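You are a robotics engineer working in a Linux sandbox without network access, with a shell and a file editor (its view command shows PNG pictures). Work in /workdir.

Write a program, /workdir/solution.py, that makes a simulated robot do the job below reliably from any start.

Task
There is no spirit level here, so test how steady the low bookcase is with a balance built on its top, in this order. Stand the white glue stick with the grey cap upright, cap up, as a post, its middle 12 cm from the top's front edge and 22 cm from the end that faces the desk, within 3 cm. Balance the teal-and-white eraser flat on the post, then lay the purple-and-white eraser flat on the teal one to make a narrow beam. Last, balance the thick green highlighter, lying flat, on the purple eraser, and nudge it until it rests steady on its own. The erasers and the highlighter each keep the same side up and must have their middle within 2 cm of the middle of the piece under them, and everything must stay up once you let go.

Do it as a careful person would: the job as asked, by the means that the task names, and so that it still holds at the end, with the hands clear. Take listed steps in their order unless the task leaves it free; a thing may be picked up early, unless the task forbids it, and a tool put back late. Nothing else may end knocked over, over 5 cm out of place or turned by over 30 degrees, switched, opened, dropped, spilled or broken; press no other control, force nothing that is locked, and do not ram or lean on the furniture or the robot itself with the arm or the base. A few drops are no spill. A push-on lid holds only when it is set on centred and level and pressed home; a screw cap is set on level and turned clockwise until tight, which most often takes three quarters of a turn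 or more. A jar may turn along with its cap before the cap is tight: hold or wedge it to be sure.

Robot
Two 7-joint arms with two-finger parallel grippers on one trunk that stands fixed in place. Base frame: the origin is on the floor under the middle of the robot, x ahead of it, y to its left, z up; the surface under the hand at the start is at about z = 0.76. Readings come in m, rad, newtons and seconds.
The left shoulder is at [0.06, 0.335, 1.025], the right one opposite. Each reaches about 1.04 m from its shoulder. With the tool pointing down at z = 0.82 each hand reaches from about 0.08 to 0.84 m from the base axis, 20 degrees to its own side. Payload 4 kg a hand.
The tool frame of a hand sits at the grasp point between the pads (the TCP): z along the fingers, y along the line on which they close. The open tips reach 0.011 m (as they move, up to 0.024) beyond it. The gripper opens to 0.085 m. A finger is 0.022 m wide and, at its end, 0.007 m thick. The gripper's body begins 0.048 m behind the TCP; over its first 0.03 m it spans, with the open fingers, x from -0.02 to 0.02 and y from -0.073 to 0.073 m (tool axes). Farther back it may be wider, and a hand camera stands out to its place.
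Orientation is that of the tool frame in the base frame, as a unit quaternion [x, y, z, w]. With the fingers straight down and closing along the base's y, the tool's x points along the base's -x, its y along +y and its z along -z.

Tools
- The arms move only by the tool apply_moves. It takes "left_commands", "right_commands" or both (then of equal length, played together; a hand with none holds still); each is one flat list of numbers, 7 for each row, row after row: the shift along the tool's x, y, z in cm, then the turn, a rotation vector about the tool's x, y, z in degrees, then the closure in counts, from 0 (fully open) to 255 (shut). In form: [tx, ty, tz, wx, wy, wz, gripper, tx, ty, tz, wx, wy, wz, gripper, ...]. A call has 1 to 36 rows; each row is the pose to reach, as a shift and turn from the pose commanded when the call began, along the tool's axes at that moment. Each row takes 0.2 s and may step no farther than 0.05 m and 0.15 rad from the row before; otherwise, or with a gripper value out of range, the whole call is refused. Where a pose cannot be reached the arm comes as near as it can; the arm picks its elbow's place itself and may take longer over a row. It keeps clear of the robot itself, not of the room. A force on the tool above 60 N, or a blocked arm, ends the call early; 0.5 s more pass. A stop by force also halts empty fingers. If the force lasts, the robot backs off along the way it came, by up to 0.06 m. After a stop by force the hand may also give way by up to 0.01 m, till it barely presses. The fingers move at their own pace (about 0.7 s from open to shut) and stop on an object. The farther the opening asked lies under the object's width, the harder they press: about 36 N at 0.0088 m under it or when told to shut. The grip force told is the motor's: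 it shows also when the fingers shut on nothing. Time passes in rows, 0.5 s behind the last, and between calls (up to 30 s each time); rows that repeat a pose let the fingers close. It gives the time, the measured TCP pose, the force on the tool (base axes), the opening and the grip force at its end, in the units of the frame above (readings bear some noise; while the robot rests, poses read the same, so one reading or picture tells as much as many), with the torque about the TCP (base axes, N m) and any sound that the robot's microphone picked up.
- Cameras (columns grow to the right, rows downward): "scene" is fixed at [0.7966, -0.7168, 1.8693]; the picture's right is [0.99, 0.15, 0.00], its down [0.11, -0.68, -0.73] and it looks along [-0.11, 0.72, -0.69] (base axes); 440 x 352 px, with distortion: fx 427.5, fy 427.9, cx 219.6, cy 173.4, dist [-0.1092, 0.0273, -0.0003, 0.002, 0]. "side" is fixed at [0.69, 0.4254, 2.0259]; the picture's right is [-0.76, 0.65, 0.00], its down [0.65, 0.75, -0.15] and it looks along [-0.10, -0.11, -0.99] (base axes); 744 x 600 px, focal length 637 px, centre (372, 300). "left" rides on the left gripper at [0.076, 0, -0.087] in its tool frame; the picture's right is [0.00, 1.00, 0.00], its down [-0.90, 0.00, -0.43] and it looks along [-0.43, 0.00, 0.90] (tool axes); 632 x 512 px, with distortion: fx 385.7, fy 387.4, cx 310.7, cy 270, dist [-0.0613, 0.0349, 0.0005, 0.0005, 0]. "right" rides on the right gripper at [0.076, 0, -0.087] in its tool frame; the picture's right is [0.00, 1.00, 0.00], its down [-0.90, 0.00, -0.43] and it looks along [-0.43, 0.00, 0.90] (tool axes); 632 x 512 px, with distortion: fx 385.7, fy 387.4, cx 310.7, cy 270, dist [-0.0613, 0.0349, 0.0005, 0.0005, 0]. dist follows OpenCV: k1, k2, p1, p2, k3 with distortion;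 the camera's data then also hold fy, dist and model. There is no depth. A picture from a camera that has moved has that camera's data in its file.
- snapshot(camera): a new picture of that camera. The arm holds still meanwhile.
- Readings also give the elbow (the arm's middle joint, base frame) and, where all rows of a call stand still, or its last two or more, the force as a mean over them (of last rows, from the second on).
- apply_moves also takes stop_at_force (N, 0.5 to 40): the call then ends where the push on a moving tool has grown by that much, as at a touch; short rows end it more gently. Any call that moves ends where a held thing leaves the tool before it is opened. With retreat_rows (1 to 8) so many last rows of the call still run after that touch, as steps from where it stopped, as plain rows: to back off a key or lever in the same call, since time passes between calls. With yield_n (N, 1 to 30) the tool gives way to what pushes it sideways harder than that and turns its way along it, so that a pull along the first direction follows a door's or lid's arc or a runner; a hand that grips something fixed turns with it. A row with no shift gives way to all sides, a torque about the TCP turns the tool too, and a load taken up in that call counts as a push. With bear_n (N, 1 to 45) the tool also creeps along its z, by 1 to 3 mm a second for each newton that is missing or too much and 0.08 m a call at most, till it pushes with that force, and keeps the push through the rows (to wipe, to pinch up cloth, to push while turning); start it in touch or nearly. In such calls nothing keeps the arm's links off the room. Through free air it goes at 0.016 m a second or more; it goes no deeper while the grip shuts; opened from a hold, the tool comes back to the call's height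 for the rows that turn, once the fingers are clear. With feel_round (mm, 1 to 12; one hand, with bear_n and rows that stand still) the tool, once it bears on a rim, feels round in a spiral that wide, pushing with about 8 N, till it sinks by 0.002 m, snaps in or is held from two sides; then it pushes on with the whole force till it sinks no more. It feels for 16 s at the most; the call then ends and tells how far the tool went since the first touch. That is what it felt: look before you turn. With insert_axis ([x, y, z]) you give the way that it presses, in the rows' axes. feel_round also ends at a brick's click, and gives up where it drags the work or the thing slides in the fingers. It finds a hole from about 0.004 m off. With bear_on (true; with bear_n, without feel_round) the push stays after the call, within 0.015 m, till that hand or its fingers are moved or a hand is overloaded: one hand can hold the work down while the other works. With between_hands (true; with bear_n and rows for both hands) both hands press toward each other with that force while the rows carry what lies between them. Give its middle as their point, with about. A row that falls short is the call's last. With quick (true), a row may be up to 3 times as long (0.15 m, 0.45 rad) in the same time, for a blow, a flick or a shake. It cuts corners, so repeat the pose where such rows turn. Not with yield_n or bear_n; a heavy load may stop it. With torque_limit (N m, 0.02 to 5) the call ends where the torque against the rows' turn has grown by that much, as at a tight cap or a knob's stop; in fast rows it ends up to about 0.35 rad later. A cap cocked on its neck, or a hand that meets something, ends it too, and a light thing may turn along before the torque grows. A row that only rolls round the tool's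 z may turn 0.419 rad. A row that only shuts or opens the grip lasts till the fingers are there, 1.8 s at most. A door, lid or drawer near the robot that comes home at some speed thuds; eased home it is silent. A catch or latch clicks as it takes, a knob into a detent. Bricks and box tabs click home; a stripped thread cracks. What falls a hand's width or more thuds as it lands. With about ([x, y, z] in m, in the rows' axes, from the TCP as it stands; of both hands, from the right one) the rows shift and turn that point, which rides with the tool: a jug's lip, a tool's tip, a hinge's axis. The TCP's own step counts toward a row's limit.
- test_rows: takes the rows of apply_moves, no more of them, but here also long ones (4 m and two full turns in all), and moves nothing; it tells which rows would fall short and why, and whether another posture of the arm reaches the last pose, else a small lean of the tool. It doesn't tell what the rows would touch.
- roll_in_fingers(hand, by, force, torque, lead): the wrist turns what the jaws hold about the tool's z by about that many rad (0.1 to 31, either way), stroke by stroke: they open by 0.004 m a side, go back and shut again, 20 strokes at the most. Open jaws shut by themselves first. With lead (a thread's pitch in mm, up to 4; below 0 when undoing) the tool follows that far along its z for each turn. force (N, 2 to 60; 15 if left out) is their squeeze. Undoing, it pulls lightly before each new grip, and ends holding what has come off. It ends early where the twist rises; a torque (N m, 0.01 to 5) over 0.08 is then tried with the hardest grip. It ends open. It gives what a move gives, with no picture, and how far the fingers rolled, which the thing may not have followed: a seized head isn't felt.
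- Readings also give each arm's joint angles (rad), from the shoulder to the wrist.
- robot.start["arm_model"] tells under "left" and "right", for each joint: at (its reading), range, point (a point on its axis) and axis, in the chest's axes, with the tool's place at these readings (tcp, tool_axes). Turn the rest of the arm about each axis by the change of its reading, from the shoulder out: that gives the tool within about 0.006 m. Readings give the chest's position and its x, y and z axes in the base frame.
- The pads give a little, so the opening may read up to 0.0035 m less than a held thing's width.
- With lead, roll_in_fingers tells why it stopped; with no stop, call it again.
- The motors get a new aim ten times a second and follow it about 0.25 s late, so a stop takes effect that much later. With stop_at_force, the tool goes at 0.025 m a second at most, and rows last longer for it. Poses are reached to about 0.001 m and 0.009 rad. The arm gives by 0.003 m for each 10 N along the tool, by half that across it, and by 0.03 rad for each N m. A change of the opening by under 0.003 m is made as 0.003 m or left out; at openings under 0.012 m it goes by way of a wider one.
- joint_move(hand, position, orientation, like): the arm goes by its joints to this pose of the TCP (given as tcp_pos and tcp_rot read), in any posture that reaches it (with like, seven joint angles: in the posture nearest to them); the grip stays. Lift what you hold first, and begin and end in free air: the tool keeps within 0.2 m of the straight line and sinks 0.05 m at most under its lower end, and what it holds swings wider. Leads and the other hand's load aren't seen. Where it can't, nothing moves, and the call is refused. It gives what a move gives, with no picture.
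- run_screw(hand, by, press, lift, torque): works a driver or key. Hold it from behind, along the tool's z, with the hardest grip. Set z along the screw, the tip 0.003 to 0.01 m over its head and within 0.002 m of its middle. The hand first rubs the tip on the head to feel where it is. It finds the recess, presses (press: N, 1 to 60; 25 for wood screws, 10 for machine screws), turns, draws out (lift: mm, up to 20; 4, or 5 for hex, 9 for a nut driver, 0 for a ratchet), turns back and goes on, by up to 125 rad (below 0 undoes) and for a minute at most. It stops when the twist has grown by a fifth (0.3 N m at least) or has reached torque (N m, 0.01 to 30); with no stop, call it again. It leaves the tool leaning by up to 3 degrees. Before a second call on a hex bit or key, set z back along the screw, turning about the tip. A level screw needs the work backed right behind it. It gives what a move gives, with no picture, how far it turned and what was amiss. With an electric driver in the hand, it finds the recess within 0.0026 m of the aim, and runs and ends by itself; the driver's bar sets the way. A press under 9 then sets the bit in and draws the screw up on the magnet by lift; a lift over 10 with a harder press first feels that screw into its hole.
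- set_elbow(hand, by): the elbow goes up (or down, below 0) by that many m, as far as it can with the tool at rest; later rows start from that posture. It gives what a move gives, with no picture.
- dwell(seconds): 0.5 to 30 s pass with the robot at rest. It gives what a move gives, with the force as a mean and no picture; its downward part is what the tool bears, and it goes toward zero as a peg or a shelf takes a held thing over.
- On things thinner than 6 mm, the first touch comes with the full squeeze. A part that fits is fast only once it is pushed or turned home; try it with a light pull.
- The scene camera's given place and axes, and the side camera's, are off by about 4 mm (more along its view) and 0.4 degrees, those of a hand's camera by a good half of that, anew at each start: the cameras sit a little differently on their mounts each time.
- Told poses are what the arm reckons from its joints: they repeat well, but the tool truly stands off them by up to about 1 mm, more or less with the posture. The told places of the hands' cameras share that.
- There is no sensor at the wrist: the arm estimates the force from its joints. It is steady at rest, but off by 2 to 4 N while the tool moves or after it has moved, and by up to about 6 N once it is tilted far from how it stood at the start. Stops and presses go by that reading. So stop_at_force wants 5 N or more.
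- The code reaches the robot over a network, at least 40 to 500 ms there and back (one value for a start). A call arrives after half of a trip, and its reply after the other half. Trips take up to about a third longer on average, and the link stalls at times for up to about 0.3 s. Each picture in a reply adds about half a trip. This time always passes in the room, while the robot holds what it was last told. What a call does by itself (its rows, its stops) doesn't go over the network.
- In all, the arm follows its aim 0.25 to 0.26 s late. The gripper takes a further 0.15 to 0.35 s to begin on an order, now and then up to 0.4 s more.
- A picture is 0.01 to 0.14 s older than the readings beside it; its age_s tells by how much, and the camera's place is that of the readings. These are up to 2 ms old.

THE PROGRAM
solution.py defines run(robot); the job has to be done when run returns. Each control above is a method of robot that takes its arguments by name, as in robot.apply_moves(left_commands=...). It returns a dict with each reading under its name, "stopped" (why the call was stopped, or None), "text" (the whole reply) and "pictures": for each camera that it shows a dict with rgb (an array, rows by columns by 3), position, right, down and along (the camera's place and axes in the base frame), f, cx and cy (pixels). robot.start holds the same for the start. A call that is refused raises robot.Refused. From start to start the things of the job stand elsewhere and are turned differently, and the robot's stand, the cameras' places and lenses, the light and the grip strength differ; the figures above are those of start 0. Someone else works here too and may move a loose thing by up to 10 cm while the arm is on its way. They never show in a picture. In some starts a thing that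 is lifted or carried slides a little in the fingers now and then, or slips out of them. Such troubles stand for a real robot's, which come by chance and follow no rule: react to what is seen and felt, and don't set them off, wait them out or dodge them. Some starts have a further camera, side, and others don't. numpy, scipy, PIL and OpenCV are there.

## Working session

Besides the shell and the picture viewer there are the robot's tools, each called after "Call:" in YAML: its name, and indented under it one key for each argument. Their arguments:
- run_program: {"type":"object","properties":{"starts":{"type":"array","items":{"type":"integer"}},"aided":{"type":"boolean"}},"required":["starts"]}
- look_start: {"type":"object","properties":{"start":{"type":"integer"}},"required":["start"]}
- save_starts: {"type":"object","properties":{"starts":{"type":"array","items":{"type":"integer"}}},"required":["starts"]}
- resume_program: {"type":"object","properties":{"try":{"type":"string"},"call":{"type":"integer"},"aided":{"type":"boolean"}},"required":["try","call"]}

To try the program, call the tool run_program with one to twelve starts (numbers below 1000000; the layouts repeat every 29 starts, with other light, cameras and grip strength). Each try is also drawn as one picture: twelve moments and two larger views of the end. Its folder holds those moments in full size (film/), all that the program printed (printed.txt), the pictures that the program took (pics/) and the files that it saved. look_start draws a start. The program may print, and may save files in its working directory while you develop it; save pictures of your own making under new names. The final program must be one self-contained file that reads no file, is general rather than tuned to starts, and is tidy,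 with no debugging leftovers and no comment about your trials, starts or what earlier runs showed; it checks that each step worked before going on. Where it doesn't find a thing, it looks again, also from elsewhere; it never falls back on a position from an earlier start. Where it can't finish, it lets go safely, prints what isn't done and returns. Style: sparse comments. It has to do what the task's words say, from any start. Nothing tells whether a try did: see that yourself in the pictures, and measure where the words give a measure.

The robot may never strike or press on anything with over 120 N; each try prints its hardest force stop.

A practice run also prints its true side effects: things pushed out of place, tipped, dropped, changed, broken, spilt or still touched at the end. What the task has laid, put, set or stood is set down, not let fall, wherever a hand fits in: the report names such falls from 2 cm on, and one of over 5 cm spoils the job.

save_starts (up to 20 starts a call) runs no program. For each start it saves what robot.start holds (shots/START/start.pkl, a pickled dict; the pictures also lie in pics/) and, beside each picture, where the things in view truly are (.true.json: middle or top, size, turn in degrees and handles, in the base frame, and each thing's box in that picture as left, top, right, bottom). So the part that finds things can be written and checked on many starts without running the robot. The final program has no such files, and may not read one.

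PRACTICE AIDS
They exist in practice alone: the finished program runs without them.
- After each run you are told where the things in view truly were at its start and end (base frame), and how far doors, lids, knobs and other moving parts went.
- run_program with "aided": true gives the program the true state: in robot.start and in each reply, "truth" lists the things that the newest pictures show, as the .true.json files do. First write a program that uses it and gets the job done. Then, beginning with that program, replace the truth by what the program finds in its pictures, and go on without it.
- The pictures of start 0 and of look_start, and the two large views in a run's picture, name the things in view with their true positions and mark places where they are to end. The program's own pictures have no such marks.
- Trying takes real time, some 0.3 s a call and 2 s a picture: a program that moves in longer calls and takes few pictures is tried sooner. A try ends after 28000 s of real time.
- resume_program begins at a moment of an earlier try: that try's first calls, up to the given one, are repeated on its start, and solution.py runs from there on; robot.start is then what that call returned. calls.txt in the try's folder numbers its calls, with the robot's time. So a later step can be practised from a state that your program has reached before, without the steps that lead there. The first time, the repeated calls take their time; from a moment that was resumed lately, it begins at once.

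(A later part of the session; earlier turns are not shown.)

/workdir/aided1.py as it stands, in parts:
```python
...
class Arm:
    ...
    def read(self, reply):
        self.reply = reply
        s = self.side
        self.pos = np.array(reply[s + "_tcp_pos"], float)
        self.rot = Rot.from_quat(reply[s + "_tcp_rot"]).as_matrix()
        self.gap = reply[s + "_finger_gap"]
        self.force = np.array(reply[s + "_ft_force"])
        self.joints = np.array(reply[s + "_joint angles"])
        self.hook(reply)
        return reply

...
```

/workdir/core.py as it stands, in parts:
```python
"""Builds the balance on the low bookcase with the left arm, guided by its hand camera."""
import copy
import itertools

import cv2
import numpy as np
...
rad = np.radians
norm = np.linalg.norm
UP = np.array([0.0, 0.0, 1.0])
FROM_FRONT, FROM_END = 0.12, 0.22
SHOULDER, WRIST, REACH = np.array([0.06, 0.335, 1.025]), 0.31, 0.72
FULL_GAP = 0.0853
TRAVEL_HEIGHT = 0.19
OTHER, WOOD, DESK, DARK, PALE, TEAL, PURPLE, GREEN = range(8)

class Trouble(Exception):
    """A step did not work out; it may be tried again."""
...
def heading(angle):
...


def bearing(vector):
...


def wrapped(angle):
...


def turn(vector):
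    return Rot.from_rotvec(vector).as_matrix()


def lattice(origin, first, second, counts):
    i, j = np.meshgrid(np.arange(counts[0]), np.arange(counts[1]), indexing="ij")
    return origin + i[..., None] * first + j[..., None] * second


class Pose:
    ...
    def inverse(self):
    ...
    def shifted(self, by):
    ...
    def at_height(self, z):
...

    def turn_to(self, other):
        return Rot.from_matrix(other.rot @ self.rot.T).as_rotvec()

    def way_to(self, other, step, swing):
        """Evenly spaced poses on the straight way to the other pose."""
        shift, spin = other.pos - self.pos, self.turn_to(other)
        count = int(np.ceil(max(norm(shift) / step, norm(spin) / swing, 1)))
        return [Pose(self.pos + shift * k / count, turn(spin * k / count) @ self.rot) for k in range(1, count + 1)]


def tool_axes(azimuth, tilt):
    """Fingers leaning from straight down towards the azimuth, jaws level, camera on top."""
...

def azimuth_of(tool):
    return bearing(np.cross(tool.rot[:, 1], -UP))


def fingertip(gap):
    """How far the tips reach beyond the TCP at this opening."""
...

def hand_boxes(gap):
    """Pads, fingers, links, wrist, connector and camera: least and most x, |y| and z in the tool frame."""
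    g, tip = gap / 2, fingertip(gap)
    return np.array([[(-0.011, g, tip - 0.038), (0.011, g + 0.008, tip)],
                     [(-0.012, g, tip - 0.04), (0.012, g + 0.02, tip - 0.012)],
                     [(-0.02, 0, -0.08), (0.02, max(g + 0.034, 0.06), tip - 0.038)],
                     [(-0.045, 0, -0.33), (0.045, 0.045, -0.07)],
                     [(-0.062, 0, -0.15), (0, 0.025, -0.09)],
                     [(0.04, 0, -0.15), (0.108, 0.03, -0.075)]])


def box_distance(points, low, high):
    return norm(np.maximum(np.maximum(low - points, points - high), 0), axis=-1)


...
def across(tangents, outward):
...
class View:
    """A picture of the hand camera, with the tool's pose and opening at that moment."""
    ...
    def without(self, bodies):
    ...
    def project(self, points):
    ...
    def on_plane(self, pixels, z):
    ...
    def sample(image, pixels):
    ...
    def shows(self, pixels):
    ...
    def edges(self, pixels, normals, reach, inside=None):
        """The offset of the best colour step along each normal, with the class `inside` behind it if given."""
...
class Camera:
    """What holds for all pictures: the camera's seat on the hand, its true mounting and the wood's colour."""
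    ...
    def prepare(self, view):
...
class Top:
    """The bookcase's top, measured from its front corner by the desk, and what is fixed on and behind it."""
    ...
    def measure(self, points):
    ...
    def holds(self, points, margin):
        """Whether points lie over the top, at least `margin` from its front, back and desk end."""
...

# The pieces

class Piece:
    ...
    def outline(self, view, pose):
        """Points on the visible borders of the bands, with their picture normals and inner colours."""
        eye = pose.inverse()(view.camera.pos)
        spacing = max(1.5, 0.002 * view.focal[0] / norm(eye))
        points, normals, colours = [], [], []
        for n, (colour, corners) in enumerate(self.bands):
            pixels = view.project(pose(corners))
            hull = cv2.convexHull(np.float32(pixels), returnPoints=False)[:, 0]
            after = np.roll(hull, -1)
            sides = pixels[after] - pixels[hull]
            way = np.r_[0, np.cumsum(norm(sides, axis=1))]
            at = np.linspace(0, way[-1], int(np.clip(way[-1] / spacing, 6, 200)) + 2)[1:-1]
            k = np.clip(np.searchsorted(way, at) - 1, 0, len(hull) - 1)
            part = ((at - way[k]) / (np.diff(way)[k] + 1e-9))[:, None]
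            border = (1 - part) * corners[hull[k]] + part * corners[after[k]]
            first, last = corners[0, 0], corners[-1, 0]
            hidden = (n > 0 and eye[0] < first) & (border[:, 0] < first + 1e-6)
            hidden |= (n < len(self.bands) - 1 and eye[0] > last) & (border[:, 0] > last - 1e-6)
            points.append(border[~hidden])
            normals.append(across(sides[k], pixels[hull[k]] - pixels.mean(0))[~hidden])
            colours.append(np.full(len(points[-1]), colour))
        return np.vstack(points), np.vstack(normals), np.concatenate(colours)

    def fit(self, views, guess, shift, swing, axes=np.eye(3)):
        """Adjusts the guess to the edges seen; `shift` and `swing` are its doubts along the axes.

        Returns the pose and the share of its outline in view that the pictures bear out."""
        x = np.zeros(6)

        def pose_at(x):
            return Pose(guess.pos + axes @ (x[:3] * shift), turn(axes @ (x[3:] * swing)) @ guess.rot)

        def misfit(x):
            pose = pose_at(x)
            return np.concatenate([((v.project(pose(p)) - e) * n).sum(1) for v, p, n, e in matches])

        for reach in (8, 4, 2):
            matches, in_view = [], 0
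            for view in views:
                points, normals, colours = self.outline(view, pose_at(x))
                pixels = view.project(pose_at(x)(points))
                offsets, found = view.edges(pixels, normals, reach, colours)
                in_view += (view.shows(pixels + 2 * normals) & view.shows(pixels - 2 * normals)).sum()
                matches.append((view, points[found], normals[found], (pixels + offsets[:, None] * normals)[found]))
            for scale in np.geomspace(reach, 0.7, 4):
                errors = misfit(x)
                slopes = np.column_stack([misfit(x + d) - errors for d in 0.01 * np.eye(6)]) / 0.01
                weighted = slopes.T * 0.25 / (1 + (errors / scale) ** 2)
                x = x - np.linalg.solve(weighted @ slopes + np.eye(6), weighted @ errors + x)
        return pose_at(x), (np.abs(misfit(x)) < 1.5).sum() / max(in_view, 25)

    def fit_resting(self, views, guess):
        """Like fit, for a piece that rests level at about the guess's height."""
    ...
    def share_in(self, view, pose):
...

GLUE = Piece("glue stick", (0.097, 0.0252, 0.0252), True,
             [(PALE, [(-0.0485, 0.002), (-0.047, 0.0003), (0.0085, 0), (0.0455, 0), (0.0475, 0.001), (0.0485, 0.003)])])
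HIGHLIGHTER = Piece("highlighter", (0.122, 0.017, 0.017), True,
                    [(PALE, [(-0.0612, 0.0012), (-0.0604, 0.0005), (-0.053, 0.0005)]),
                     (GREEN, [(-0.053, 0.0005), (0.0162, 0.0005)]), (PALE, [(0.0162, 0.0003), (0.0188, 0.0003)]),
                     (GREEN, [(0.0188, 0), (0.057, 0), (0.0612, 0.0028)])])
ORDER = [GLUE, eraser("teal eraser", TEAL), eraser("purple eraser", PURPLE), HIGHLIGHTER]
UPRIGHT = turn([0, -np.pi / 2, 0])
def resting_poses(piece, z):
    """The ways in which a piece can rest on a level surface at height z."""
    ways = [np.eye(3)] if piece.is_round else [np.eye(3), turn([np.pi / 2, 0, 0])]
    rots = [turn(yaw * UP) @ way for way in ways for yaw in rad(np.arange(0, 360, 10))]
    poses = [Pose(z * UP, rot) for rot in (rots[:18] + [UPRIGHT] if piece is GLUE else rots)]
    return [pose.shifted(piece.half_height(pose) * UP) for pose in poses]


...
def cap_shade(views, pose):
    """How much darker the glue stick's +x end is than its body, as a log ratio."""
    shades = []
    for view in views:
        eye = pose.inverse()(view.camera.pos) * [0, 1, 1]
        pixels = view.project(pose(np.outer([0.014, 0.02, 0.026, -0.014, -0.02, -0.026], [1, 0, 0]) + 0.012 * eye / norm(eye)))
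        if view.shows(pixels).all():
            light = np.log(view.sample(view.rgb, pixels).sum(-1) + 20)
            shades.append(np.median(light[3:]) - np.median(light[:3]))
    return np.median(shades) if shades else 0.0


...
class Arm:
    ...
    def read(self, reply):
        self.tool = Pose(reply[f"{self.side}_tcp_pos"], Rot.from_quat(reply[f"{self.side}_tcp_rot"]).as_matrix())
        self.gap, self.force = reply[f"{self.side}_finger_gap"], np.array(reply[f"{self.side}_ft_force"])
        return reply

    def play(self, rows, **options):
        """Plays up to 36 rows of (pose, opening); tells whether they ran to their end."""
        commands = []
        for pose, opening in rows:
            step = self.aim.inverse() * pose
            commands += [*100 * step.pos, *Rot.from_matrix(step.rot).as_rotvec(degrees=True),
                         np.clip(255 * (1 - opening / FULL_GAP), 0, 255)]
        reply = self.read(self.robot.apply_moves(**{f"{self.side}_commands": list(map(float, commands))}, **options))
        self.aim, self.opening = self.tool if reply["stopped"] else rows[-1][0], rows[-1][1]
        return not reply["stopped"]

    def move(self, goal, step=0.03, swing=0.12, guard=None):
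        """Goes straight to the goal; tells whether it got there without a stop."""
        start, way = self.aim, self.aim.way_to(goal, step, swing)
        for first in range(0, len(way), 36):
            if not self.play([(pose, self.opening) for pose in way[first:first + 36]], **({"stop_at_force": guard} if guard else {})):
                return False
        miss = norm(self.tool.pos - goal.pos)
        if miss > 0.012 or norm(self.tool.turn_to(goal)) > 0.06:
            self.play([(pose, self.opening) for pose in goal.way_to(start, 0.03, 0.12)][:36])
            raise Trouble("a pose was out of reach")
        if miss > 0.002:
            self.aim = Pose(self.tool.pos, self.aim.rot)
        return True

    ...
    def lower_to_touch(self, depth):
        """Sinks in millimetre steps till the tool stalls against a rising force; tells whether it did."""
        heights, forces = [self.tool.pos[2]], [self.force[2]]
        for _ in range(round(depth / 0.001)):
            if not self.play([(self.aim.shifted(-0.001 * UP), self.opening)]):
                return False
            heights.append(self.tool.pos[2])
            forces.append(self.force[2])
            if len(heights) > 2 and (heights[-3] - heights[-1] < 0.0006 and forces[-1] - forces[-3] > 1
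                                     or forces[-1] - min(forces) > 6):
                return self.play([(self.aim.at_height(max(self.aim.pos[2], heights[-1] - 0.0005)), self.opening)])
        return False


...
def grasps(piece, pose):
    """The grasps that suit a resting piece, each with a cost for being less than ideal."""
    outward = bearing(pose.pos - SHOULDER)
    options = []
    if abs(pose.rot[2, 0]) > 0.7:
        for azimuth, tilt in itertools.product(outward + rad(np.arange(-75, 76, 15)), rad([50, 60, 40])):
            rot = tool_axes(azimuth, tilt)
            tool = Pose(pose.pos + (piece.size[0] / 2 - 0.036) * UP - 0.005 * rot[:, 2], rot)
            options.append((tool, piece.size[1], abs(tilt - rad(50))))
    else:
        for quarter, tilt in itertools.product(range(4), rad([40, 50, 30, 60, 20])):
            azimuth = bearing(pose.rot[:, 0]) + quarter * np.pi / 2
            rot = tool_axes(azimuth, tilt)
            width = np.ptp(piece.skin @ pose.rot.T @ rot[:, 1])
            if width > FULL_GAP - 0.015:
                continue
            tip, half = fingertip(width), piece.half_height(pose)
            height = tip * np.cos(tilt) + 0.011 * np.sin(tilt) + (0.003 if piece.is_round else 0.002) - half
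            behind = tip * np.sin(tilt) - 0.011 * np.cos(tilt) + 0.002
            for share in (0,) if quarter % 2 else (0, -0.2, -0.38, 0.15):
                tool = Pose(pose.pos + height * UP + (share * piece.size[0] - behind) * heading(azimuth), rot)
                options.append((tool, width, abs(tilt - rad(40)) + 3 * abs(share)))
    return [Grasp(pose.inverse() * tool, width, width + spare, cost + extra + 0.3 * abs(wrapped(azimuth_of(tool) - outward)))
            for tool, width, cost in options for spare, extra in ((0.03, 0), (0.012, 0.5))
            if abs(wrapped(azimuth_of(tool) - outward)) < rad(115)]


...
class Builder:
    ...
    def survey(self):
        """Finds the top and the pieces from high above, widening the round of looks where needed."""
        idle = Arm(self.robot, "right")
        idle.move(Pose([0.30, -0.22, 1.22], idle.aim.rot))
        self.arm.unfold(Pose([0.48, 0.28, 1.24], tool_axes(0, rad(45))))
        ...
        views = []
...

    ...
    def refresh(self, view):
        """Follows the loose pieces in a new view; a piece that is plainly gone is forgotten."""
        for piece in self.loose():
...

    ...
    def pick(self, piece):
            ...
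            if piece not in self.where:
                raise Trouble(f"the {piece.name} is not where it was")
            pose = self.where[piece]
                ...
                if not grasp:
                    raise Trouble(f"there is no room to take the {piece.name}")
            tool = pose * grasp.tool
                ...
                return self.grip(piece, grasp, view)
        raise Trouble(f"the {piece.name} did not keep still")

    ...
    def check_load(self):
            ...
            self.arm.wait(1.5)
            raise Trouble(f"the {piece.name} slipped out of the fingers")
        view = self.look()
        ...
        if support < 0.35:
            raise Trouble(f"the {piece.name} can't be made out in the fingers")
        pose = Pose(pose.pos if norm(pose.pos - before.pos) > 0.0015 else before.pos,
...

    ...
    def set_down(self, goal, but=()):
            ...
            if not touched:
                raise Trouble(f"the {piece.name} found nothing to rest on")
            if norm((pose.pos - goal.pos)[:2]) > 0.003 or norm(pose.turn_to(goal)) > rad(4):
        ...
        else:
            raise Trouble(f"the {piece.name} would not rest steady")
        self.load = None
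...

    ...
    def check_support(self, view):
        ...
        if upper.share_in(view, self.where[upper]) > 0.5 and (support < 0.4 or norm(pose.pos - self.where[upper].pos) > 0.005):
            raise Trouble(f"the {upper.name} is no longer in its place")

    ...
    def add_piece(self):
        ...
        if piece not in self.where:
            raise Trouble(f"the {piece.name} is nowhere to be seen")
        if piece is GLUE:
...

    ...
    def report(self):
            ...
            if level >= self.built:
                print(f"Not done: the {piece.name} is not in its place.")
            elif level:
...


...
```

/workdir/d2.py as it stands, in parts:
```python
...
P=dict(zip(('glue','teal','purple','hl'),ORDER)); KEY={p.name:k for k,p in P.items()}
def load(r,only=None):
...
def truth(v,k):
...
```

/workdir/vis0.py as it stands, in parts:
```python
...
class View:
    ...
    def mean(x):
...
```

```bash
cd /workdir && cp core.py core_v1.py && cat > t25.py <<'E'
from d2 import *
import glob
def patches(pc):
    if pc is HIGHLIGHTER:
        g=lambda xs:np.array([(x,y,0.008) for x in xs for y in (-0.0007,0,0.0007)])
        return g(np.linspace(-0.025,-0.012,14)),g(np.r_[np.linspace(-0.041,-0.030,7),np.linspace(-0.007,0.004,7)])
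    g=lambda ys:np.array([(x,y,0.0058) for x in np.linspace(-0.024,0.003,28) for y in ys])
    return g((-0.001,0,0.001)),g((-0.007,-0.006,0.006,0.007))
def contrast(pc,v,pose):
    eye=pose.inverse()(v.camera.pos); a,b=patches(pc); d=eye-a.mean(0)
    if d[2]<0.35*norm(d): return None
    pa,pb=v.project(pose(a)),v.project(pose(b))
    sa,sb=v.shows(pa),v.shows(pb)
    if sa.mean()<0.6 or sb.mean()<0.4: return None
    return 1-np.ptp(v.sample(v.rgb,pa)[sa],axis=1).mean()/np.ptp(v.sample(v.rgb,pb)[sb],axis=1).mean(),norm(d)
out=[]
for r in sorted(glob.glob('runs/011_*')):
    V=load(r,lambda l:l['load'] is None and l['n']<400)
    for v in V:
        for k in ('teal','purple','hl'):
            if k not in v.seen or 'tilt' not in v.T[k]: continue
            pc=P[k]; t=truth(v,k); lev=ORDER.index(pc)
            if lev<v.built-1: continue
            if pc.share_in(v,t)<0.7: continue
            pose,s=pc.fit_resting([v],t)
            if s<0.6: continue
            if k=='hl':
                an=np.arange(-90,91,4); cs=[contrast(pc,v,pose*Pose([0,0,0],turn([rad(a),0,0]))) for a in an]
                if not any(cs): continue
                c=np.array([x[0] if x else -9 for x in cs]); i=c.argmax()
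                far=c[np.abs(an-an[i])>24].max()
                out.append((k,r[9:],v.n,v.T[k]['tilt'],c[i],cs[i][1],an[i],far,cs[len(an)//2] is not None))
            else:
                c=contrast(pc,v,pose)
                if c: out.append((k,r[9:],v.n,v.T[k]['tilt'],*c,0,0,True))
    del V
pickle.dump(out,open('t25.pkl','wb'))
for k in ('teal','purple','hl'):
    for lo,hi in ((0,0.16),(0.16,0.25),(0.25,0.35),(0.35,0.45),(0.45,1)):
        for up in (1,0):
            o=[x for x in out if x[0]==k and lo<=x[5]<hi and (x[3]<90)==up and x[8]]
            if o: print(k,up,lo,len(o),np.percentile([x[4] for x in o],(0,5,50,100)),'ang',np.percentile([x[6] for x in o if x[3]<3] or [0],(0,5,50,95,100)),'far',np.percentile([x[7] for x in o],(50,95,100)))
print([x[1:] for x in out if x[0]=='hl' and x[3]>3])
E
time python t25.py
```

```text
teal 1 0 24 [0.44 0.45 0.49 0.55] ang [0. 0. 0. 0. 0.] far [0. 0. 0.]
teal 1 0.16 53 [0.44 0.46 0.52 0.54] ang [0. 0. 0. 0. 0.] far [0. 0. 0.]
teal 1 0.25 51 [0.46 0.46 0.48 0.54] ang [0. 0. 0. 0. 0.] far [0. 0. 0.]
teal 1 0.35 18 [0.41 0.43 0.48 0.53] ang [0. 0. 0. 0. 0.] far [0. 0. 0.]
teal 1 0.45 36 [0.3  0.34 0.43 0.51] ang [0. 0. 0. 0. 0.] far [0. 0. 0.]
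purple 1 0 41 [0.12 0.26 0.59 0.7 ] ang [0. 0. 0. 0. 0.] far [0. 0. 0.]
purple 0 0 4 [-0.04 -0.03  0.03  0.07] ang [0. 0. 0. 0. 0.] far [0. 0. 0.]
purple 1 0.16 48 [0.22 0.45 0.71 0.87] ang [0. 0. 0. 0. 0.] far [0. 0. 0.]
purple 1 0.25 52 [0.7  0.71 0.82 0.89] ang [0. 0. 0. 0. 0.] far [0. 0. 0.]
purple 0 0.25 8 [0.   0.   0.01 0.01] ang [0. 0. 0. 0. 0.] far [0. 0. 0.]
purple 1 0.35 22 [0.67 0.68 0.77 0.84] ang [0. 0. 0. 0. 0.] far [0. 0. 0.]
purple 1 0.45 34 [0.64 0.67 0.74 0.88] ang [0. 0. 0. 0. 0.] far [0. 0. 0.]
hl 1 0 43 [0.34 0.35 0.38 0.46] ang [ 2.  6.  6. 10. 10.] far [0.07 0.13 0.24]
hl 1 0.16 55 [0.26 0.31 0.37 0.41] ang [ 6.  6.  6. 14. 14.] far [0.04 0.07 0.09]
hl 1 0.25 61 [0.18 0.22 0.28 0.38] ang [ 2.  6. 10. 10. 14.] far [0.01 0.07 0.08]
hl 1 0.35 27 [0.21 0.21 0.24 0.33] ang [ 6.  6.  6. 10. 10.] far [0.03 0.08 0.09]
hl 1 0.45 36 [0.06 0.15 0.19 0.25] ang [ 6.  6. 10. 14. 14.] far [0.05 0.07 0.09]
[('start12', 179, 18, np.float64(0.37545573711395264), np.float64(0.16701401985355296), np.int64(26), np.float64(0.0652819275856018), True), ('start12', 181, 18, np.float64(0.3771167993545532), np.float64(0.21679813960997443), np.int64(26), np.float64(0.06523841619491577), True), ('start12', 184, 18, np.float64(0.36565500497817993), np.float64(0.16680305886645577), np.int64(26), np.float64(0.07114756107330322), True), ('start12', 186, 18, np.float64(0.38651227951049805), np.float64(0.21572975338839115), np.int64(26), np.float64(0.05287599563598633), True)]
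real	0m23.115s
user	0m21.284s
sys	0m1.952s
```

```bash
cd /workdir && python - <<'E'
s=open('t25.py').read()
s=s.replace("    return 1-np.ptp(v.sample(v.rgb,pa)[sa],axis=1).mean()/np.ptp(v.sample(v.rgb,pb)[sb],axis=1).mean(),norm(d)",
"    A,B=v.sample(v.rgb,pa)[sa].mean(0),v.sample(v.rgb,pb)[sb].mean(0)\n    return (-1 if pc is HIGHLIGHTER else 1)*(A-B).sum()/B.sum(),norm(d)")
open('t25b.py','w').write(s)
E
python t25b.py | cut -c1-200
```

```text
teal 1 0 24 [0.57 0.58 0.65 0.72] ang [0. 0. 0. 0. 0.] far [0. 0. 0.]
teal 1 0.16 53 [0.45 0.46 0.59 0.72] ang [0. 0. 0. 0. 0.] far [0. 0. 0.]
teal 1 0.25 51 [0.52 0.55 0.58 0.68] ang [0. 0. 0. 0. 0.] far [0. 0. 0.]
teal 1 0.35 18 [0.54 0.58 0.61 0.66] ang [0. 0. 0. 0. 0.] far [0. 0. 0.]
teal 1 0.45 36 [0.46 0.51 0.65 0.73] ang [0. 0. 0. 0. 0.] far [0. 0. 0.]
purple 1 0 41 [0.15 0.61 0.68 0.82] ang [0. 0. 0. 0. 0.] far [0. 0. 0.]
purple 0 0 4 [-0.04 -0.04 -0.01  0.02] ang [0. 0. 0. 0. 0.] far [0. 0. 0.]
purple 1 0.16 48 [0.22 0.44 0.67 0.8 ] ang [0. 0. 0. 0. 0.] far [0. 0. 0.]
purple 1 0.25 52 [0.35 0.39 0.7  0.76] ang [0. 0. 0. 0. 0.] far [0. 0. 0.]
purple 0 0.25 8 [-0.01 -0.01  0.    0.01] ang [0. 0. 0. 0. 0.] far [0. 0. 0.]
purple 1 0.35 22 [0.41 0.46 0.55 0.74] ang [0. 0. 0. 0. 0.] far [0. 0. 0.]
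purple 1 0.45 34 [0.35 0.36 0.42 0.53] ang [0. 0. 0. 0. 0.] far [0. 0. 0.]
hl 1 0 43 [0.12 0.15 0.31 0.45] ang [ 2.  2.  6. 66. 66.] far [0.09 0.19 0.27]
hl 1 0.16 55 [0.11 0.18 0.32 0.41] ang [ 2.  2.  6. 14. 14.] far [0.05 0.16 0.19]
hl 1 0.25 60 [0.08 0.11 0.2  0.3 ] ang [ 2.   2.  10.  14.2 18. ] far [0.02 0.05 0.06]
hl 1 0.35 28 [0.12 0.16 0.19 0.29] ang [ 2.  2.  6. 18. 22.] far [0.02 0.05 0.06]
hl 1 0.45 36 [0.08 0.11 0.15 0.19] ang [ 2.  2.  6. 10. 14.] far [0.02 0.05 0.06]
[('start12', 179, 18, np.float64(0.40784257650375366), np.float64(0.1672198003276194), np.int64(30), np.float64(0.08386420458555222), True), ('start12', 181, 18, np.float64(0.13460682332515717), np.fl
```

```bash
cd /workdir && python t25.py >/dev/null; python - <<'E'
import pickle
o=pickle.load(open('t25.pkl','rb'))
for x in o:
    if x[0]=='purple' and x[3]<90 and x[4]<0.45 or x[0]=='hl' and x[8] and (x[4]<0.16 or x[7]>0.1): print(x[:4],[round(float(a),2) for a in x[4:8]])
from d2 import *
import glob
for r in sorted(glob.glob('runs/011_*')):
    V=load(r,lambda l:False); print(r, round(Top(V).z,4),end='; ')
E
```

```text
('hl', 'start1', 6, 0) [0.16, 0.52, 6.0, 0.01]
('purple', 'start1', 89, 0) [0.36, 0.13, 0.0, 0.0]
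('purple', 'start1', 109, 0) [0.25, 0.13, 0.0, 0.0]
('hl', 'start1', 146, 0) [0.46, 0.13, 6.0, 0.24]
('purple', 'start12', 92, 0) [0.44, 0.13, 0.0, 0.0]
('hl', 'start12', 128, 0) [0.44, 0.15, 6.0, 0.1]
('hl', 'start12', 131, 0) [0.42, 0.12, 6.0, 0.11]
('purple', 'start13', 92, 0) [0.43, 0.13, 0.0, 0.0]
('hl', 'start15', 4, 0) [0.14, 0.59, 6.0, 0.04]
('purple', 'start15', 93, 0) [0.26, 0.13, 0.0, 0.0]
('purple', 'start15', 127, 0) [0.43, 0.21, 0.0, 0.0]
('hl', 'start15', 132, 0) [0.39, 0.13, 6.0, 0.11]
('hl', 'start15', 306, 0) [0.35, 0.13, 6.0, 0.13]
('hl', 'start15', 336, 0) [0.37, 0.12, 6.0, 0.12]
('hl', 'start19', 6, 0) [0.06, 0.52, 10.0, 0.0]
('purple', 'start19', 93, 0) [0.34, 0.13, 0.0, 0.0]
('hl', 'start19', 129, 0) [0.44, 0.15, 6.0, 0.1]
('hl', 'start19', 132, 0) [0.39, 0.12, 6.0, 0.12]
('purple', 'start2', 95, 0) [0.37, 0.13, 0.0, 0.0]
('purple', 'start6', 175, 0) [0.23, 0.18, 0.0, 0.0]
('purple', 'start6', 177, 0) [0.22, 0.17, 0.0, 0.0]
('purple', 'start6', 180, 0) [0.12, 0.14, 0.0, 0.0]
('hl', 'start8', 130, 0) [0.42, 0.13, 10.0, 0.13]
('hl', 'start8', 181, 0) [0.35, 0.12, 6.0, 0.11]
('purple', 'start9', 97, 0) [0.42, 0.13, 0.0, 0.0]
runs/011_start1 0.9015; runs/011_start12 0.898; runs/011_start13 0.899; runs/011_start14 0.8995; runs/011_start15 0.8985; runs/011_start18 0.9005; runs/011_start19 0.8995; runs/011_start2 0.8995; runs/011_start3 0.898; runs/011_start6 0.898; runs/011_start8 0.899; runs/011_start9 0.9; 
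```

```bash
cd /workdir && cat > t26.py <<'E'
from d2 import *
import glob,time
def track(piece,view,seen,backing):
    axes=view.tool.rot; before=view.tool*seen
    doubts=(0.002,0.001,0.002),(0.005,0.05,0.02),axes
    pose,support=piece.fit([view],before,*doubts)
    first=support
    if support<0.9*backing:
        pad=view.tool([-0.004,0,0.016]) if piece is not GLUE else view.tool([0,0,0.006])
        drops,swings=(np.arange(-0.008,0.04,0.004),range(-30,31,6)) if piece is GLUE else (np.arange(-0.003,0.01,0.003),range(-18,19,6))
        fits=[(pose,support)]
        for drop,swing in itertools.product(drops,swings):
            R=turn(rad(swing)*axes[:,1])
            fits.append(piece.fit([view],Pose(pad+R@(before.pos-drop*UP-pad),R@before.rot),*doubts))
        pose,support=max(fits,key=lambda f:f[1]-2*norm(f[0].pos-before.pos)-0.1*norm(before.turn_to(f[0])))
    return view.tool.inverse()*pose,support,first
for r in sorted(glob.glob('runs/01[01]_*')):
    V=load(r,lambda l:'check_load' in l['tag'] and l['n']<300)[4:]
    last=None; quiet=[]
    for v in V:
        k=KEY[v.load]; pc=P[k]
        if k not in v.seen: continue
        t=v.tool.inverse()*truth(v,k)
        if last is None or last.load!=v.load or (v.n-last.n>11 and v.tool.pos[2]<0.97 and k!='glue') or (k=='glue' and v.n-last.n>14):
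            seen=t; 
            for _ in range(3): p,backing=pc.fit([v],v.tool*seen,(0.002,0.001,0.002),(0.005,0.05,0.02),v.tool.rot); seen=v.tool.inverse()*p
            t0,s0=t,seen; backing=min(backing,0.95)
        else:
            now,s,first=track(pc,v,seen,backing)
            d=(now.pos-seen.pos)*1e3; a=np.degrees(seen.turn_to(now))
            if norm(d)>1.5 or norm(a)>2:
                print(r[9:],v.n,k,'sup %.2f %.2f %.2f'%(backing,first,s),'tot',v.tool.rot@(now.pos-s0.pos)*1e3,np.degrees(s0.turn_to(now)),'true',v.tool.rot@(t.pos-t0.pos)*1e3,v.T[k]['tilt']); seen=now
            else: quiet.append((norm(d),norm(a),s/backing))
        last=v
    print(r[9:],'quiet max',np.max(quiet,0)[:2],'min sup',np.min(quiet,0)[2].round(2))
E
time python t26.py
```

```text
start5 159 hl sup 0.95 1.05 1.05 tot [ 0.91  0.44 -2.48] [-0.01  0.87  0.18] true [-0.9  -0.4  -0.09] 1
start5 161 hl sup 0.95 0.98 0.98 tot [ 1.1   0.57 -4.97] [-0.03 -0.3   0.42] true [-0.57 -0.15 -2.71] 2
start5 quiet max [0.85 1.02] min sup 0.9
start1 113 purple sup 0.95 0.98 0.98 tot [-0.06 -0.12 -2.48] [-0.01 -1.    0.09] true [ 0.04 -0.55 -2.7 ] 1
start1 115 purple sup 0.95 1.00 1.00 tot [-0.1   0.08 -5.31] [-0.01 -2.18 -0.08] true [ 1.32  0.51 -5.41] 3
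start1 180 hl sup 0.84 0.97 0.97 tot [ 0.79  0.73 -1.79] [-0.01  0.87  0.06] true [ 0.4  0.4 -1.2] 0
start1 182 hl sup 0.84 1.01 1.01 tot [ 1.64  1.06 -3.19] [-0.02  1.41  0.15] true [ 0.31 -0.53 -1.  ] 0
start1 186 hl sup 0.84 0.66 0.77 tot [ 1.53 -1.96 -3.59] [-0.   -0.87 -0.08] true [-0.51 -0.75  0.26] 0
start1 quiet max [1.45 0.85] min sup 0.91
start12 162 hl sup 0.95 0.86 0.86 tot [ 1.44 -1.64  0.75] [ 0.02 -0.75 -0.33] true [ 1.6  -2.07 -0.22] 19
start12 quiet max [1.22 0.91] min sup 0.93
start13 134 hl sup 0.95 0.83 0.87 tot [-0.79  0.21  1.85] [-0.01 -0.75  0.15] true [-0.09 -0.34 -0.4 ] 0
start13 136 hl sup 0.95 0.99 0.99 tot [-0.22  0.02  0.37] [-0.01 -0.27  0.14] true [ 0.12  0.35 -0.63] 0
start13 quiet max [0.82 1.07] min sup 0.96
start14 quiet max [1.29 0.66] min sup 0.96
start15 142 hl sup 0.95 0.85 0.88 tot [-0.12  0.66  1.43] [ 0.01 -1.58 -0.12] true [-0.11 -0.24 -0.94] 0
start15 183 hl sup 0.95 0.90 0.90 tot [ 0.73 -0.66  0.72] [-0.02 -0.95  0.29] true [ 1.22 -1.45 -0.82] 1
start15 201 hl sup 0.95 0.85 0.90 tot [ 1.29 -1.35  1.75] [-0.   -2.89 -0.98] true [ 1.96 -1.83 -1.27] 0
start15 219 hl sup 0.95 0.82 0.88 tot [ 1.65 -1.81  2.04] [-0.02 -0.4  -1.08] true [ 2.6  -2.79 -1.47] 2
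start15 quiet max [1.43 1.42] min sup 0.83
start18 23 glue sup 0.80 0.09 1.03 tot [ 12.23  -2.08 -15.33] [-0.   25.3   0.01] true [  8.05  -0.82 -19.09] 19
start18 81 glue sup 0.80 0.27 0.46 tot [ 12.18  -2.82 -17.48] [ 0.   39.51 -0.02] true [ 9.99 -1.87 -0.5 ] 90
start18 95 glue sup 0.80 0.21 0.37 tot [17.71 -5.83 -5.82] [-0.01 58.26 -0.03] true [ 8.97 -1.74 -3.08] 90
start18 97 glue sup 0.80 0.40 0.44 tot [15.2  -6.88 -7.25] [-0.01 54.19  0.04] true [ 9.15 -2.09 -3.49] 90
start18 quiet max [1.37 0.3 ] min sup 1.09
start19 138 hl sup 0.95 0.78 0.86 tot [-0.87  0.3   2.08] [-0.01 -0.78  0.18] true [ 0.56  0.16 -0.59] 0
start19 quiet max [1.15 0.69] min sup 0.91
start2 23 glue sup 0.93 0.07 0.91 tot [ -5.05   0.5  -35.55] [ 0.03 -0.17  0.34] true [ -4.14   0.2  -35.19] 0
start2 39 glue sup 0.93 0.83 0.89 tot [ -0.09  -0.02 -36.47] [0.05 6.23 0.37] true [ -4.37   0.99 -34.61] 0
start2 quiet max [1.45 1.04] min sup 0.92
start3 98 purple sup 0.95 1.00 1.00 tot [ 0.08  0.01 -2.92] [ 0.   -0.17  0.  ] true [-1.49  1.74 -4.23] 0
start3 quiet max [0.52 0.68] min sup 1.0
start6 96 purple sup 0.95 0.97 0.97 tot [ 0.02  0.09 -2.39] [ 0.    0.32 -0.02] true [-0.36 -0.64 -2.98] 0
start6 182 hl sup 0.95 0.84 0.98 tot [0.19 0.22 0.25] [ 0.05  8.48 -0.44] true [-0.77 -0.16 -1.98] 1
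start6 quiet max [0.84 0.93] min sup 0.94
start8 157 hl sup 0.85 1.01 1.01 tot [ 0.42  0.15 -1.88] [-0.01  1.07  0.25] true [ 0.43 -0.09 -1.  ] 0
start8 185 hl sup 0.81 0.95 0.95 tot [ 0.58  0.55 -1.33] [-0.02  0.6   0.13] true [0.08 0.51 0.2 ] 0
start8 quiet max [1.32 1.39] min sup 0.94
start9 101 purple sup 0.95 0.98 0.98 tot [ 0.01 -0.21 -3.8 ] [-0.   -1.1   0.05] true [-0.31 -0.13 -4.91] 0
start9 quiet max [0.43 0.25] min sup 1.0
real	0m30.333s
user	0m29.236s
sys	0m1.376s
```

```bash
cd /workdir && python - <<'E'
s=open('core_v1.py').read()
head=s[:s.index('# The pieces')]
head=head.replace('''import copy
import itertools
''','''import copy
import heapq
import itertools
''').replace('''SHOULDER, WRIST, REACH = np.array([0.06, 0.335, 1.025]), 0.31, 0.72
FULL_GAP = 0.0853
TRAVEL_HEIGHT = 0.19
''','''SHOULDER = np.array([0.06, 0.335, 1.025])
UPPER_ARM, FOREARM, HAND, REACH = 0.4208, 0.3143, 0.31, 0.72
FULL_GAP, SQUEEZE = 0.0853, 0.005
TRAVEL_HEIGHT, CARRY_HEIGHT, TIP_HEIGHT = 0.19, 0.02, 0.0025
''')
head=head.replace('''def turn(vector):
    return Rot.from_rotvec(vector).as_matrix()
''','''def turn(vector):
    return Rot.from_rotvec(vector).as_matrix()


def apart(first, second):
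    """The level distance between points."""
    return norm((first - second)[..., :2], axis=-1)
''')
head=head.replace('''    def turn_to(self, other):''','''    def turned(self, vector, about):
        return Pose(about + turn(vector) @ (self.pos - about), turn(vector) @ self.rot)

    def rolled(self, angle):
        return Pose(self.pos, self.rot @ turn([angle, 0, 0]))

    def turn_to(self, other):''')
head=head.replace('''    def way_to(self, other, step, swing):''','''    def is_near(self, other, distance, angle):
        return norm(other.pos - self.pos) < distance and norm(self.turn_to(other)) < angle

    def way_to(self, other, step, swing):''')
head=head.replace('''def azimuth_of(tool):
    return bearing(np.cross(tool.rot[:, 1], -UP))


''','''def outward_at(point):
    return bearing(point - SHOULDER)


''')
head=head.replace('''def hand_boxes(gap):''','''def lowest_edge(gap):
    """Midway between the corners of the pads that hang lowest on a leaning hand, in the tool frame."""
    return np.array([-0.011, 0, fingertip(gap)])


def hand_boxes(gap):''')
head=head.replace('''def box_distance(points, low, high):
    return norm(np.maximum(np.maximum(low - points, points - high), 0), axis=-1)
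''','''def hand_corners(tool, gap):
    """The eight corners of each of the hand's boxes."""
    boxes = hand_boxes(gap)
    boxes[:, 0, 1] = -boxes[:, 1, 1]
    return tool(boxes[:, list(itertools.product((0, 1), repeat=3)), range(3)])


def box_distance(points, low, high):
    return norm(np.maximum(np.maximum(low - points, points - high), 0), axis=-1)


def arm_strain(tool):
    """A cost for bringing the elbow-up arm near full stretch, a straight wrist or the end of the wrist's roll."""
    line = tool([0, 0, -HAND]) - SHOULDER
    reach = norm(line)
    if not 0.25 < reach < REACH:
        return np.inf
    slope = np.arcsin(line[2] / reach) - np.arccos((reach**2 + FOREARM**2 - UPPER_ARM**2) / (2 * reach * FOREARM))
    x, y, z = (np.cos(slope) * heading(bearing(line)) + np.sin(slope) * UP) @ tool.rot
    bend, roll = np.arctan2(np.hypot(x, y), z), abs(np.arctan2(y, x))
    if bend < 0.12 or roll > 2.6:
        return np.inf
    return 10 * max(0, reach - 0.67) + 3 * max(0, 0.35 - bend) + max(0, roll - 2)


def ranked(options, extra):
    """Yields (cost, option) pairs from the cheapest on; the `extra` cost is worked out only where it matters."""
    heap = [(cost, n, False, option) for n, (cost, option) in enumerate(options)]
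    heapq.heapify(heap)
    while heap:
        cost, n, complete, option = heapq.heappop(heap)
        if complete:
            yield cost, option
        elif (total := cost + extra(option)) < np.inf:
            heapq.heappush(heap, (total, n, True, option))


def cheapest(options, extra):
    return next(ranked(options, extra), (np.inf, None))
''')
open('part1.py','w').write(head)
E
cat > part2.py <<'E'
# The pieces

class Piece:
    """A bar along its own x, made of coloured bands and perhaps lettered on its upper side, which is +z.

    Each band is a colour and a profile of (x, how much thinner than `size` on every side).
    The lettering is given as points on it and points on the blank surface beside it."""

    def __init__(self, name, size, is_round, bands, lettering=None):
        self.name, self.size, self.is_round, self.lettering = name, np.array(size), is_round, lettering
        circle = np.array([heading(a)[:2] for a in np.linspace(0, 2 * np.pi, 32, endpoint=False)])
        ring = circle if is_round else np.array([(1, 1), (-1, 1), (-1, -1), (1, -1)])

        def rings(ring, profile):
            return np.vstack([np.c_[np.full(len(ring), x), ring * (self.size[1:] / 2 - less)] for x, less in profile])

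        self.bands = [(colour, rings(ring, profile)) for colour, profile in bands]
        self.corners = np.vstack([corners for _, corners in self.bands])
        self.skin = rings(circle[::4] if is_round else np.sign(np.round(circle[::4])),
                          [(x, 0) for x in np.linspace(-0.5, 0.5, 15) * size[0]])

    def half_extent(self, rot, direction=UP):
        x, y, z = np.abs(direction @ rot) * self.size / 2
        return x + (np.hypot(y, z) if self.is_round else y + z)

    def bottom(self, pose):
        return pose.pos[2] - self.half_extent(pose.rot)

    def resting(self, pose, z):
        return pose.at_height(z + self.half_extent(pose.rot))

    def levelled(self, rot):
        """The nearest attitude in which the piece rests on a level surface."""
        if self.is_round and not on_end(rot):
            leaning, true = rot[:, 0], heading(bearing(rot[:, 0]))
        else:
            axis = np.abs(rot[2]).argmax()
            leaning, true = rot[:, axis], UP * np.sign(rot[2, axis])
        return Rot.align_vectors([true], [leaning])[0].as_matrix() @ rot

    def upper_side(self, rot):
        """Where the side points that has to end up: the lettering, or else the cap."""
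        return rot[:, 2 if self.lettering else 0]

    def is_right_way_up(self, rot, within):
        return self.upper_side(rot)[2] > np.cos(rad(within))

    def outline(self, view, pose):
        """Points on the visible borders of the bands, with their picture normals and inner colours."""
        eye = pose.inverse()(view.camera.pos)
        spacing = max(1.5, 0.002 * view.focal[0] / norm(eye))
        points, normals, colours = [], [], []
        for n, (colour, corners) in enumerate(self.bands):
            pixels = view.project(pose(corners))
            hull = cv2.convexHull(np.float32(pixels), returnPoints=False)[:, 0]
            after = np.roll(hull, -1)
            sides = pixels[after] - pixels[hull]
            way = np.r_[0, np.cumsum(norm(sides, axis=1))]
            at = np.linspace(0, way[-1], int(np.clip(way[-1] / spacing, 6, 200)) + 2)[1:-1]
            k = np.clip(np.searchsorted(way, at) - 1, 0, len(hull) - 1)
            part = ((at - way[k]) / (np.diff(way)[k] + 1e-9))[:, None]
            border = (1 - part) * corners[hull[k]] + part * corners[after[k]]
            first, last = corners[0, 0], corners[-1, 0]
            hidden = (n > 0 and eye[0] < first) & (border[:, 0] < first + 1e-6)
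            hidden |= (n < len(self.bands) - 1 and eye[0] > last) & (border[:, 0] > last - 1e-6)
            points.append(border[~hidden])
            normals.append(across(sides[k], pixels[hull[k]] - pixels.mean(0))[~hidden])
            colours.append(np.full(len(points[-1]), colour))
        return np.vstack(points), np.vstack(normals), np.concatenate(colours)

    def fit(self, views, guess, shift, swing, axes):
        """Adjusts the guess to the edges seen; `shift` and `swing` are its doubts along the axes.

        Returns the pose and the share of its outline in view that the pictures bear out."""
        x = np.zeros(6)

        def pose_at(x):
            return Pose(guess.pos + axes @ (x[:3] * shift), turn(axes @ (x[3:] * swing)) @ guess.rot)

        def misfit(x):
            pose = pose_at(x)
            return np.concatenate([((v.project(pose(p)) - e) * n).sum(1) for v, p, n, e in matches])

        for reach in (8, 4, 2):
            matches, in_view = [], 0
            for view in views:
                points, normals, colours = self.outline(view, pose_at(x))
                pixels = view.project(pose_at(x)(points))
                offsets, found = view.edges(pixels, normals, reach, colours)
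                in_view += (view.shows(pixels + 2 * normals) & view.shows(pixels - 2 * normals)).sum()
                matches.append((view, points[found], normals[found], (pixels + offsets[:, None] * normals)[found]))
            for scale in np.geomspace(reach, 0.7, 4):
                errors = misfit(x)
                slopes = np.column_stack([misfit(x + d) - errors for d in 0.01 * np.eye(6)]) / 0.01
                weighted = slopes.T * 0.25 / (1 + (errors / scale) ** 2)
                x = x - np.linalg.solve(weighted @ slopes + np.eye(6), weighted @ errors + x)
        return pose_at(x), (np.abs(misfit(x)) < 1.5).sum() / max(in_view, 25)

    def fit_resting(self, views, guess):
        """Like fit, for a piece that rests level at the guess's height."""
        pose, support = self.fit(views, guess, (0.006, 0.006, 0.002), (0.004, 0.004, 0.15), np.eye(3))
        return Pose(pose.pos, self.levelled(pose.rot)).at_height(guess.pos[2]), support

    def fit_held(self, view, guess):
        """Like fit, for a piece between the jaws."""
        return self.fit([view], guess, (0.002, 0.001, 0.002), (0.005, 0.05, 0.02), view.tool.rot)

    def share_in(self, view, pose):
        return view.shows(view.project(pose(self.skin))).mean()

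    def sign_of_lettering(self, views, pose):
        """Above zero if the lettering shows where the pose has it, below if it is missing, zero if out of sight."""
        signs = []
        for view in views:
            eye = pose.inverse()(view.camera.pos) - self.lettering[0].mean(0)
            pixels = [view.project(pose(points)) for points in self.lettering]
            seen = [view.shows(p) for p in pixels]
            if norm(eye) < min(0.33, 3 * eye[2]) and min(s.mean() for s in seen) > 0.5:
                letters, blank = (view.sample(view.rgb, p)[s].mean(0) for p, s in zip(pixels, seen))
                hue = blank - blank.mean()
                signs.append(0.82 - letters @ hue / (blank @ hue + 1))
        return np.mean(signs) if signs else 0.0

    def by_lettering(self, views, pose):
        """The pose, rolled so that its upper side is where the lettering is."""
        if not self.lettering:
            return pose
        poses = [pose.rolled(a) for a in rad(np.arange(0, 360, 2 if self.is_round else 180))]
        signs = [self.sign_of_lettering(views, other) for other in poses]
        if max(signs) > 0:
            return poses[np.argmax(signs)]
        return poses[len(poses) // 2] if signs[0] < 0 else pose


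def on_end(rot):
    return abs(rot[2, 0]) > 0.7


def eraser(name, colour):
    bands = [(PALE, [(-0.031, 0.0009), (-0.0298, 0.0003)]), (colour, [(-0.0298, 0), (0.0081, 0)]),
             (PALE, [(0.0081, 0.0003), (0.0298, 0.0003), (0.0308, 0.0009)])]
    lettering = [np.array([(x, y, 0.0058) for x in np.linspace(-0.024, 0.003, 28) for y in lines])
                 for lines in ((-0.001, 0, 0.001), (-0.007, -0.006, 0.006, 0.007))]
    return Piece(name, (0.062, 0.0223, 0.0116), False, bands, lettering)


def highlighter():
    bands = [(PALE, [(-0.0612, 0.0012), (-0.0604, 0.0005), (-0.053, 0.0005)]),
             (GREEN, [(-0.053, 0.0005), (0.0162, 0.0005)]), (PALE, [(0.0162, 0.0003), (0.0188, 0.0003)]),
             (GREEN, [(0.0188, 0), (0.057, 0), (0.0612, 0.0028)])]
    lettering = [np.array([(x, y, 0.0079) for x in stretch for y in (-0.0018, -0.0011, -0.0004)])
                 for stretch in (np.r_[-0.025:-0.012:14j], np.r_[-0.041:-0.03:7j, -0.007:0.004:7j])]
    return Piece("highlighter", (0.122, 0.017, 0.017), True, bands, lettering)


def glue_stick():
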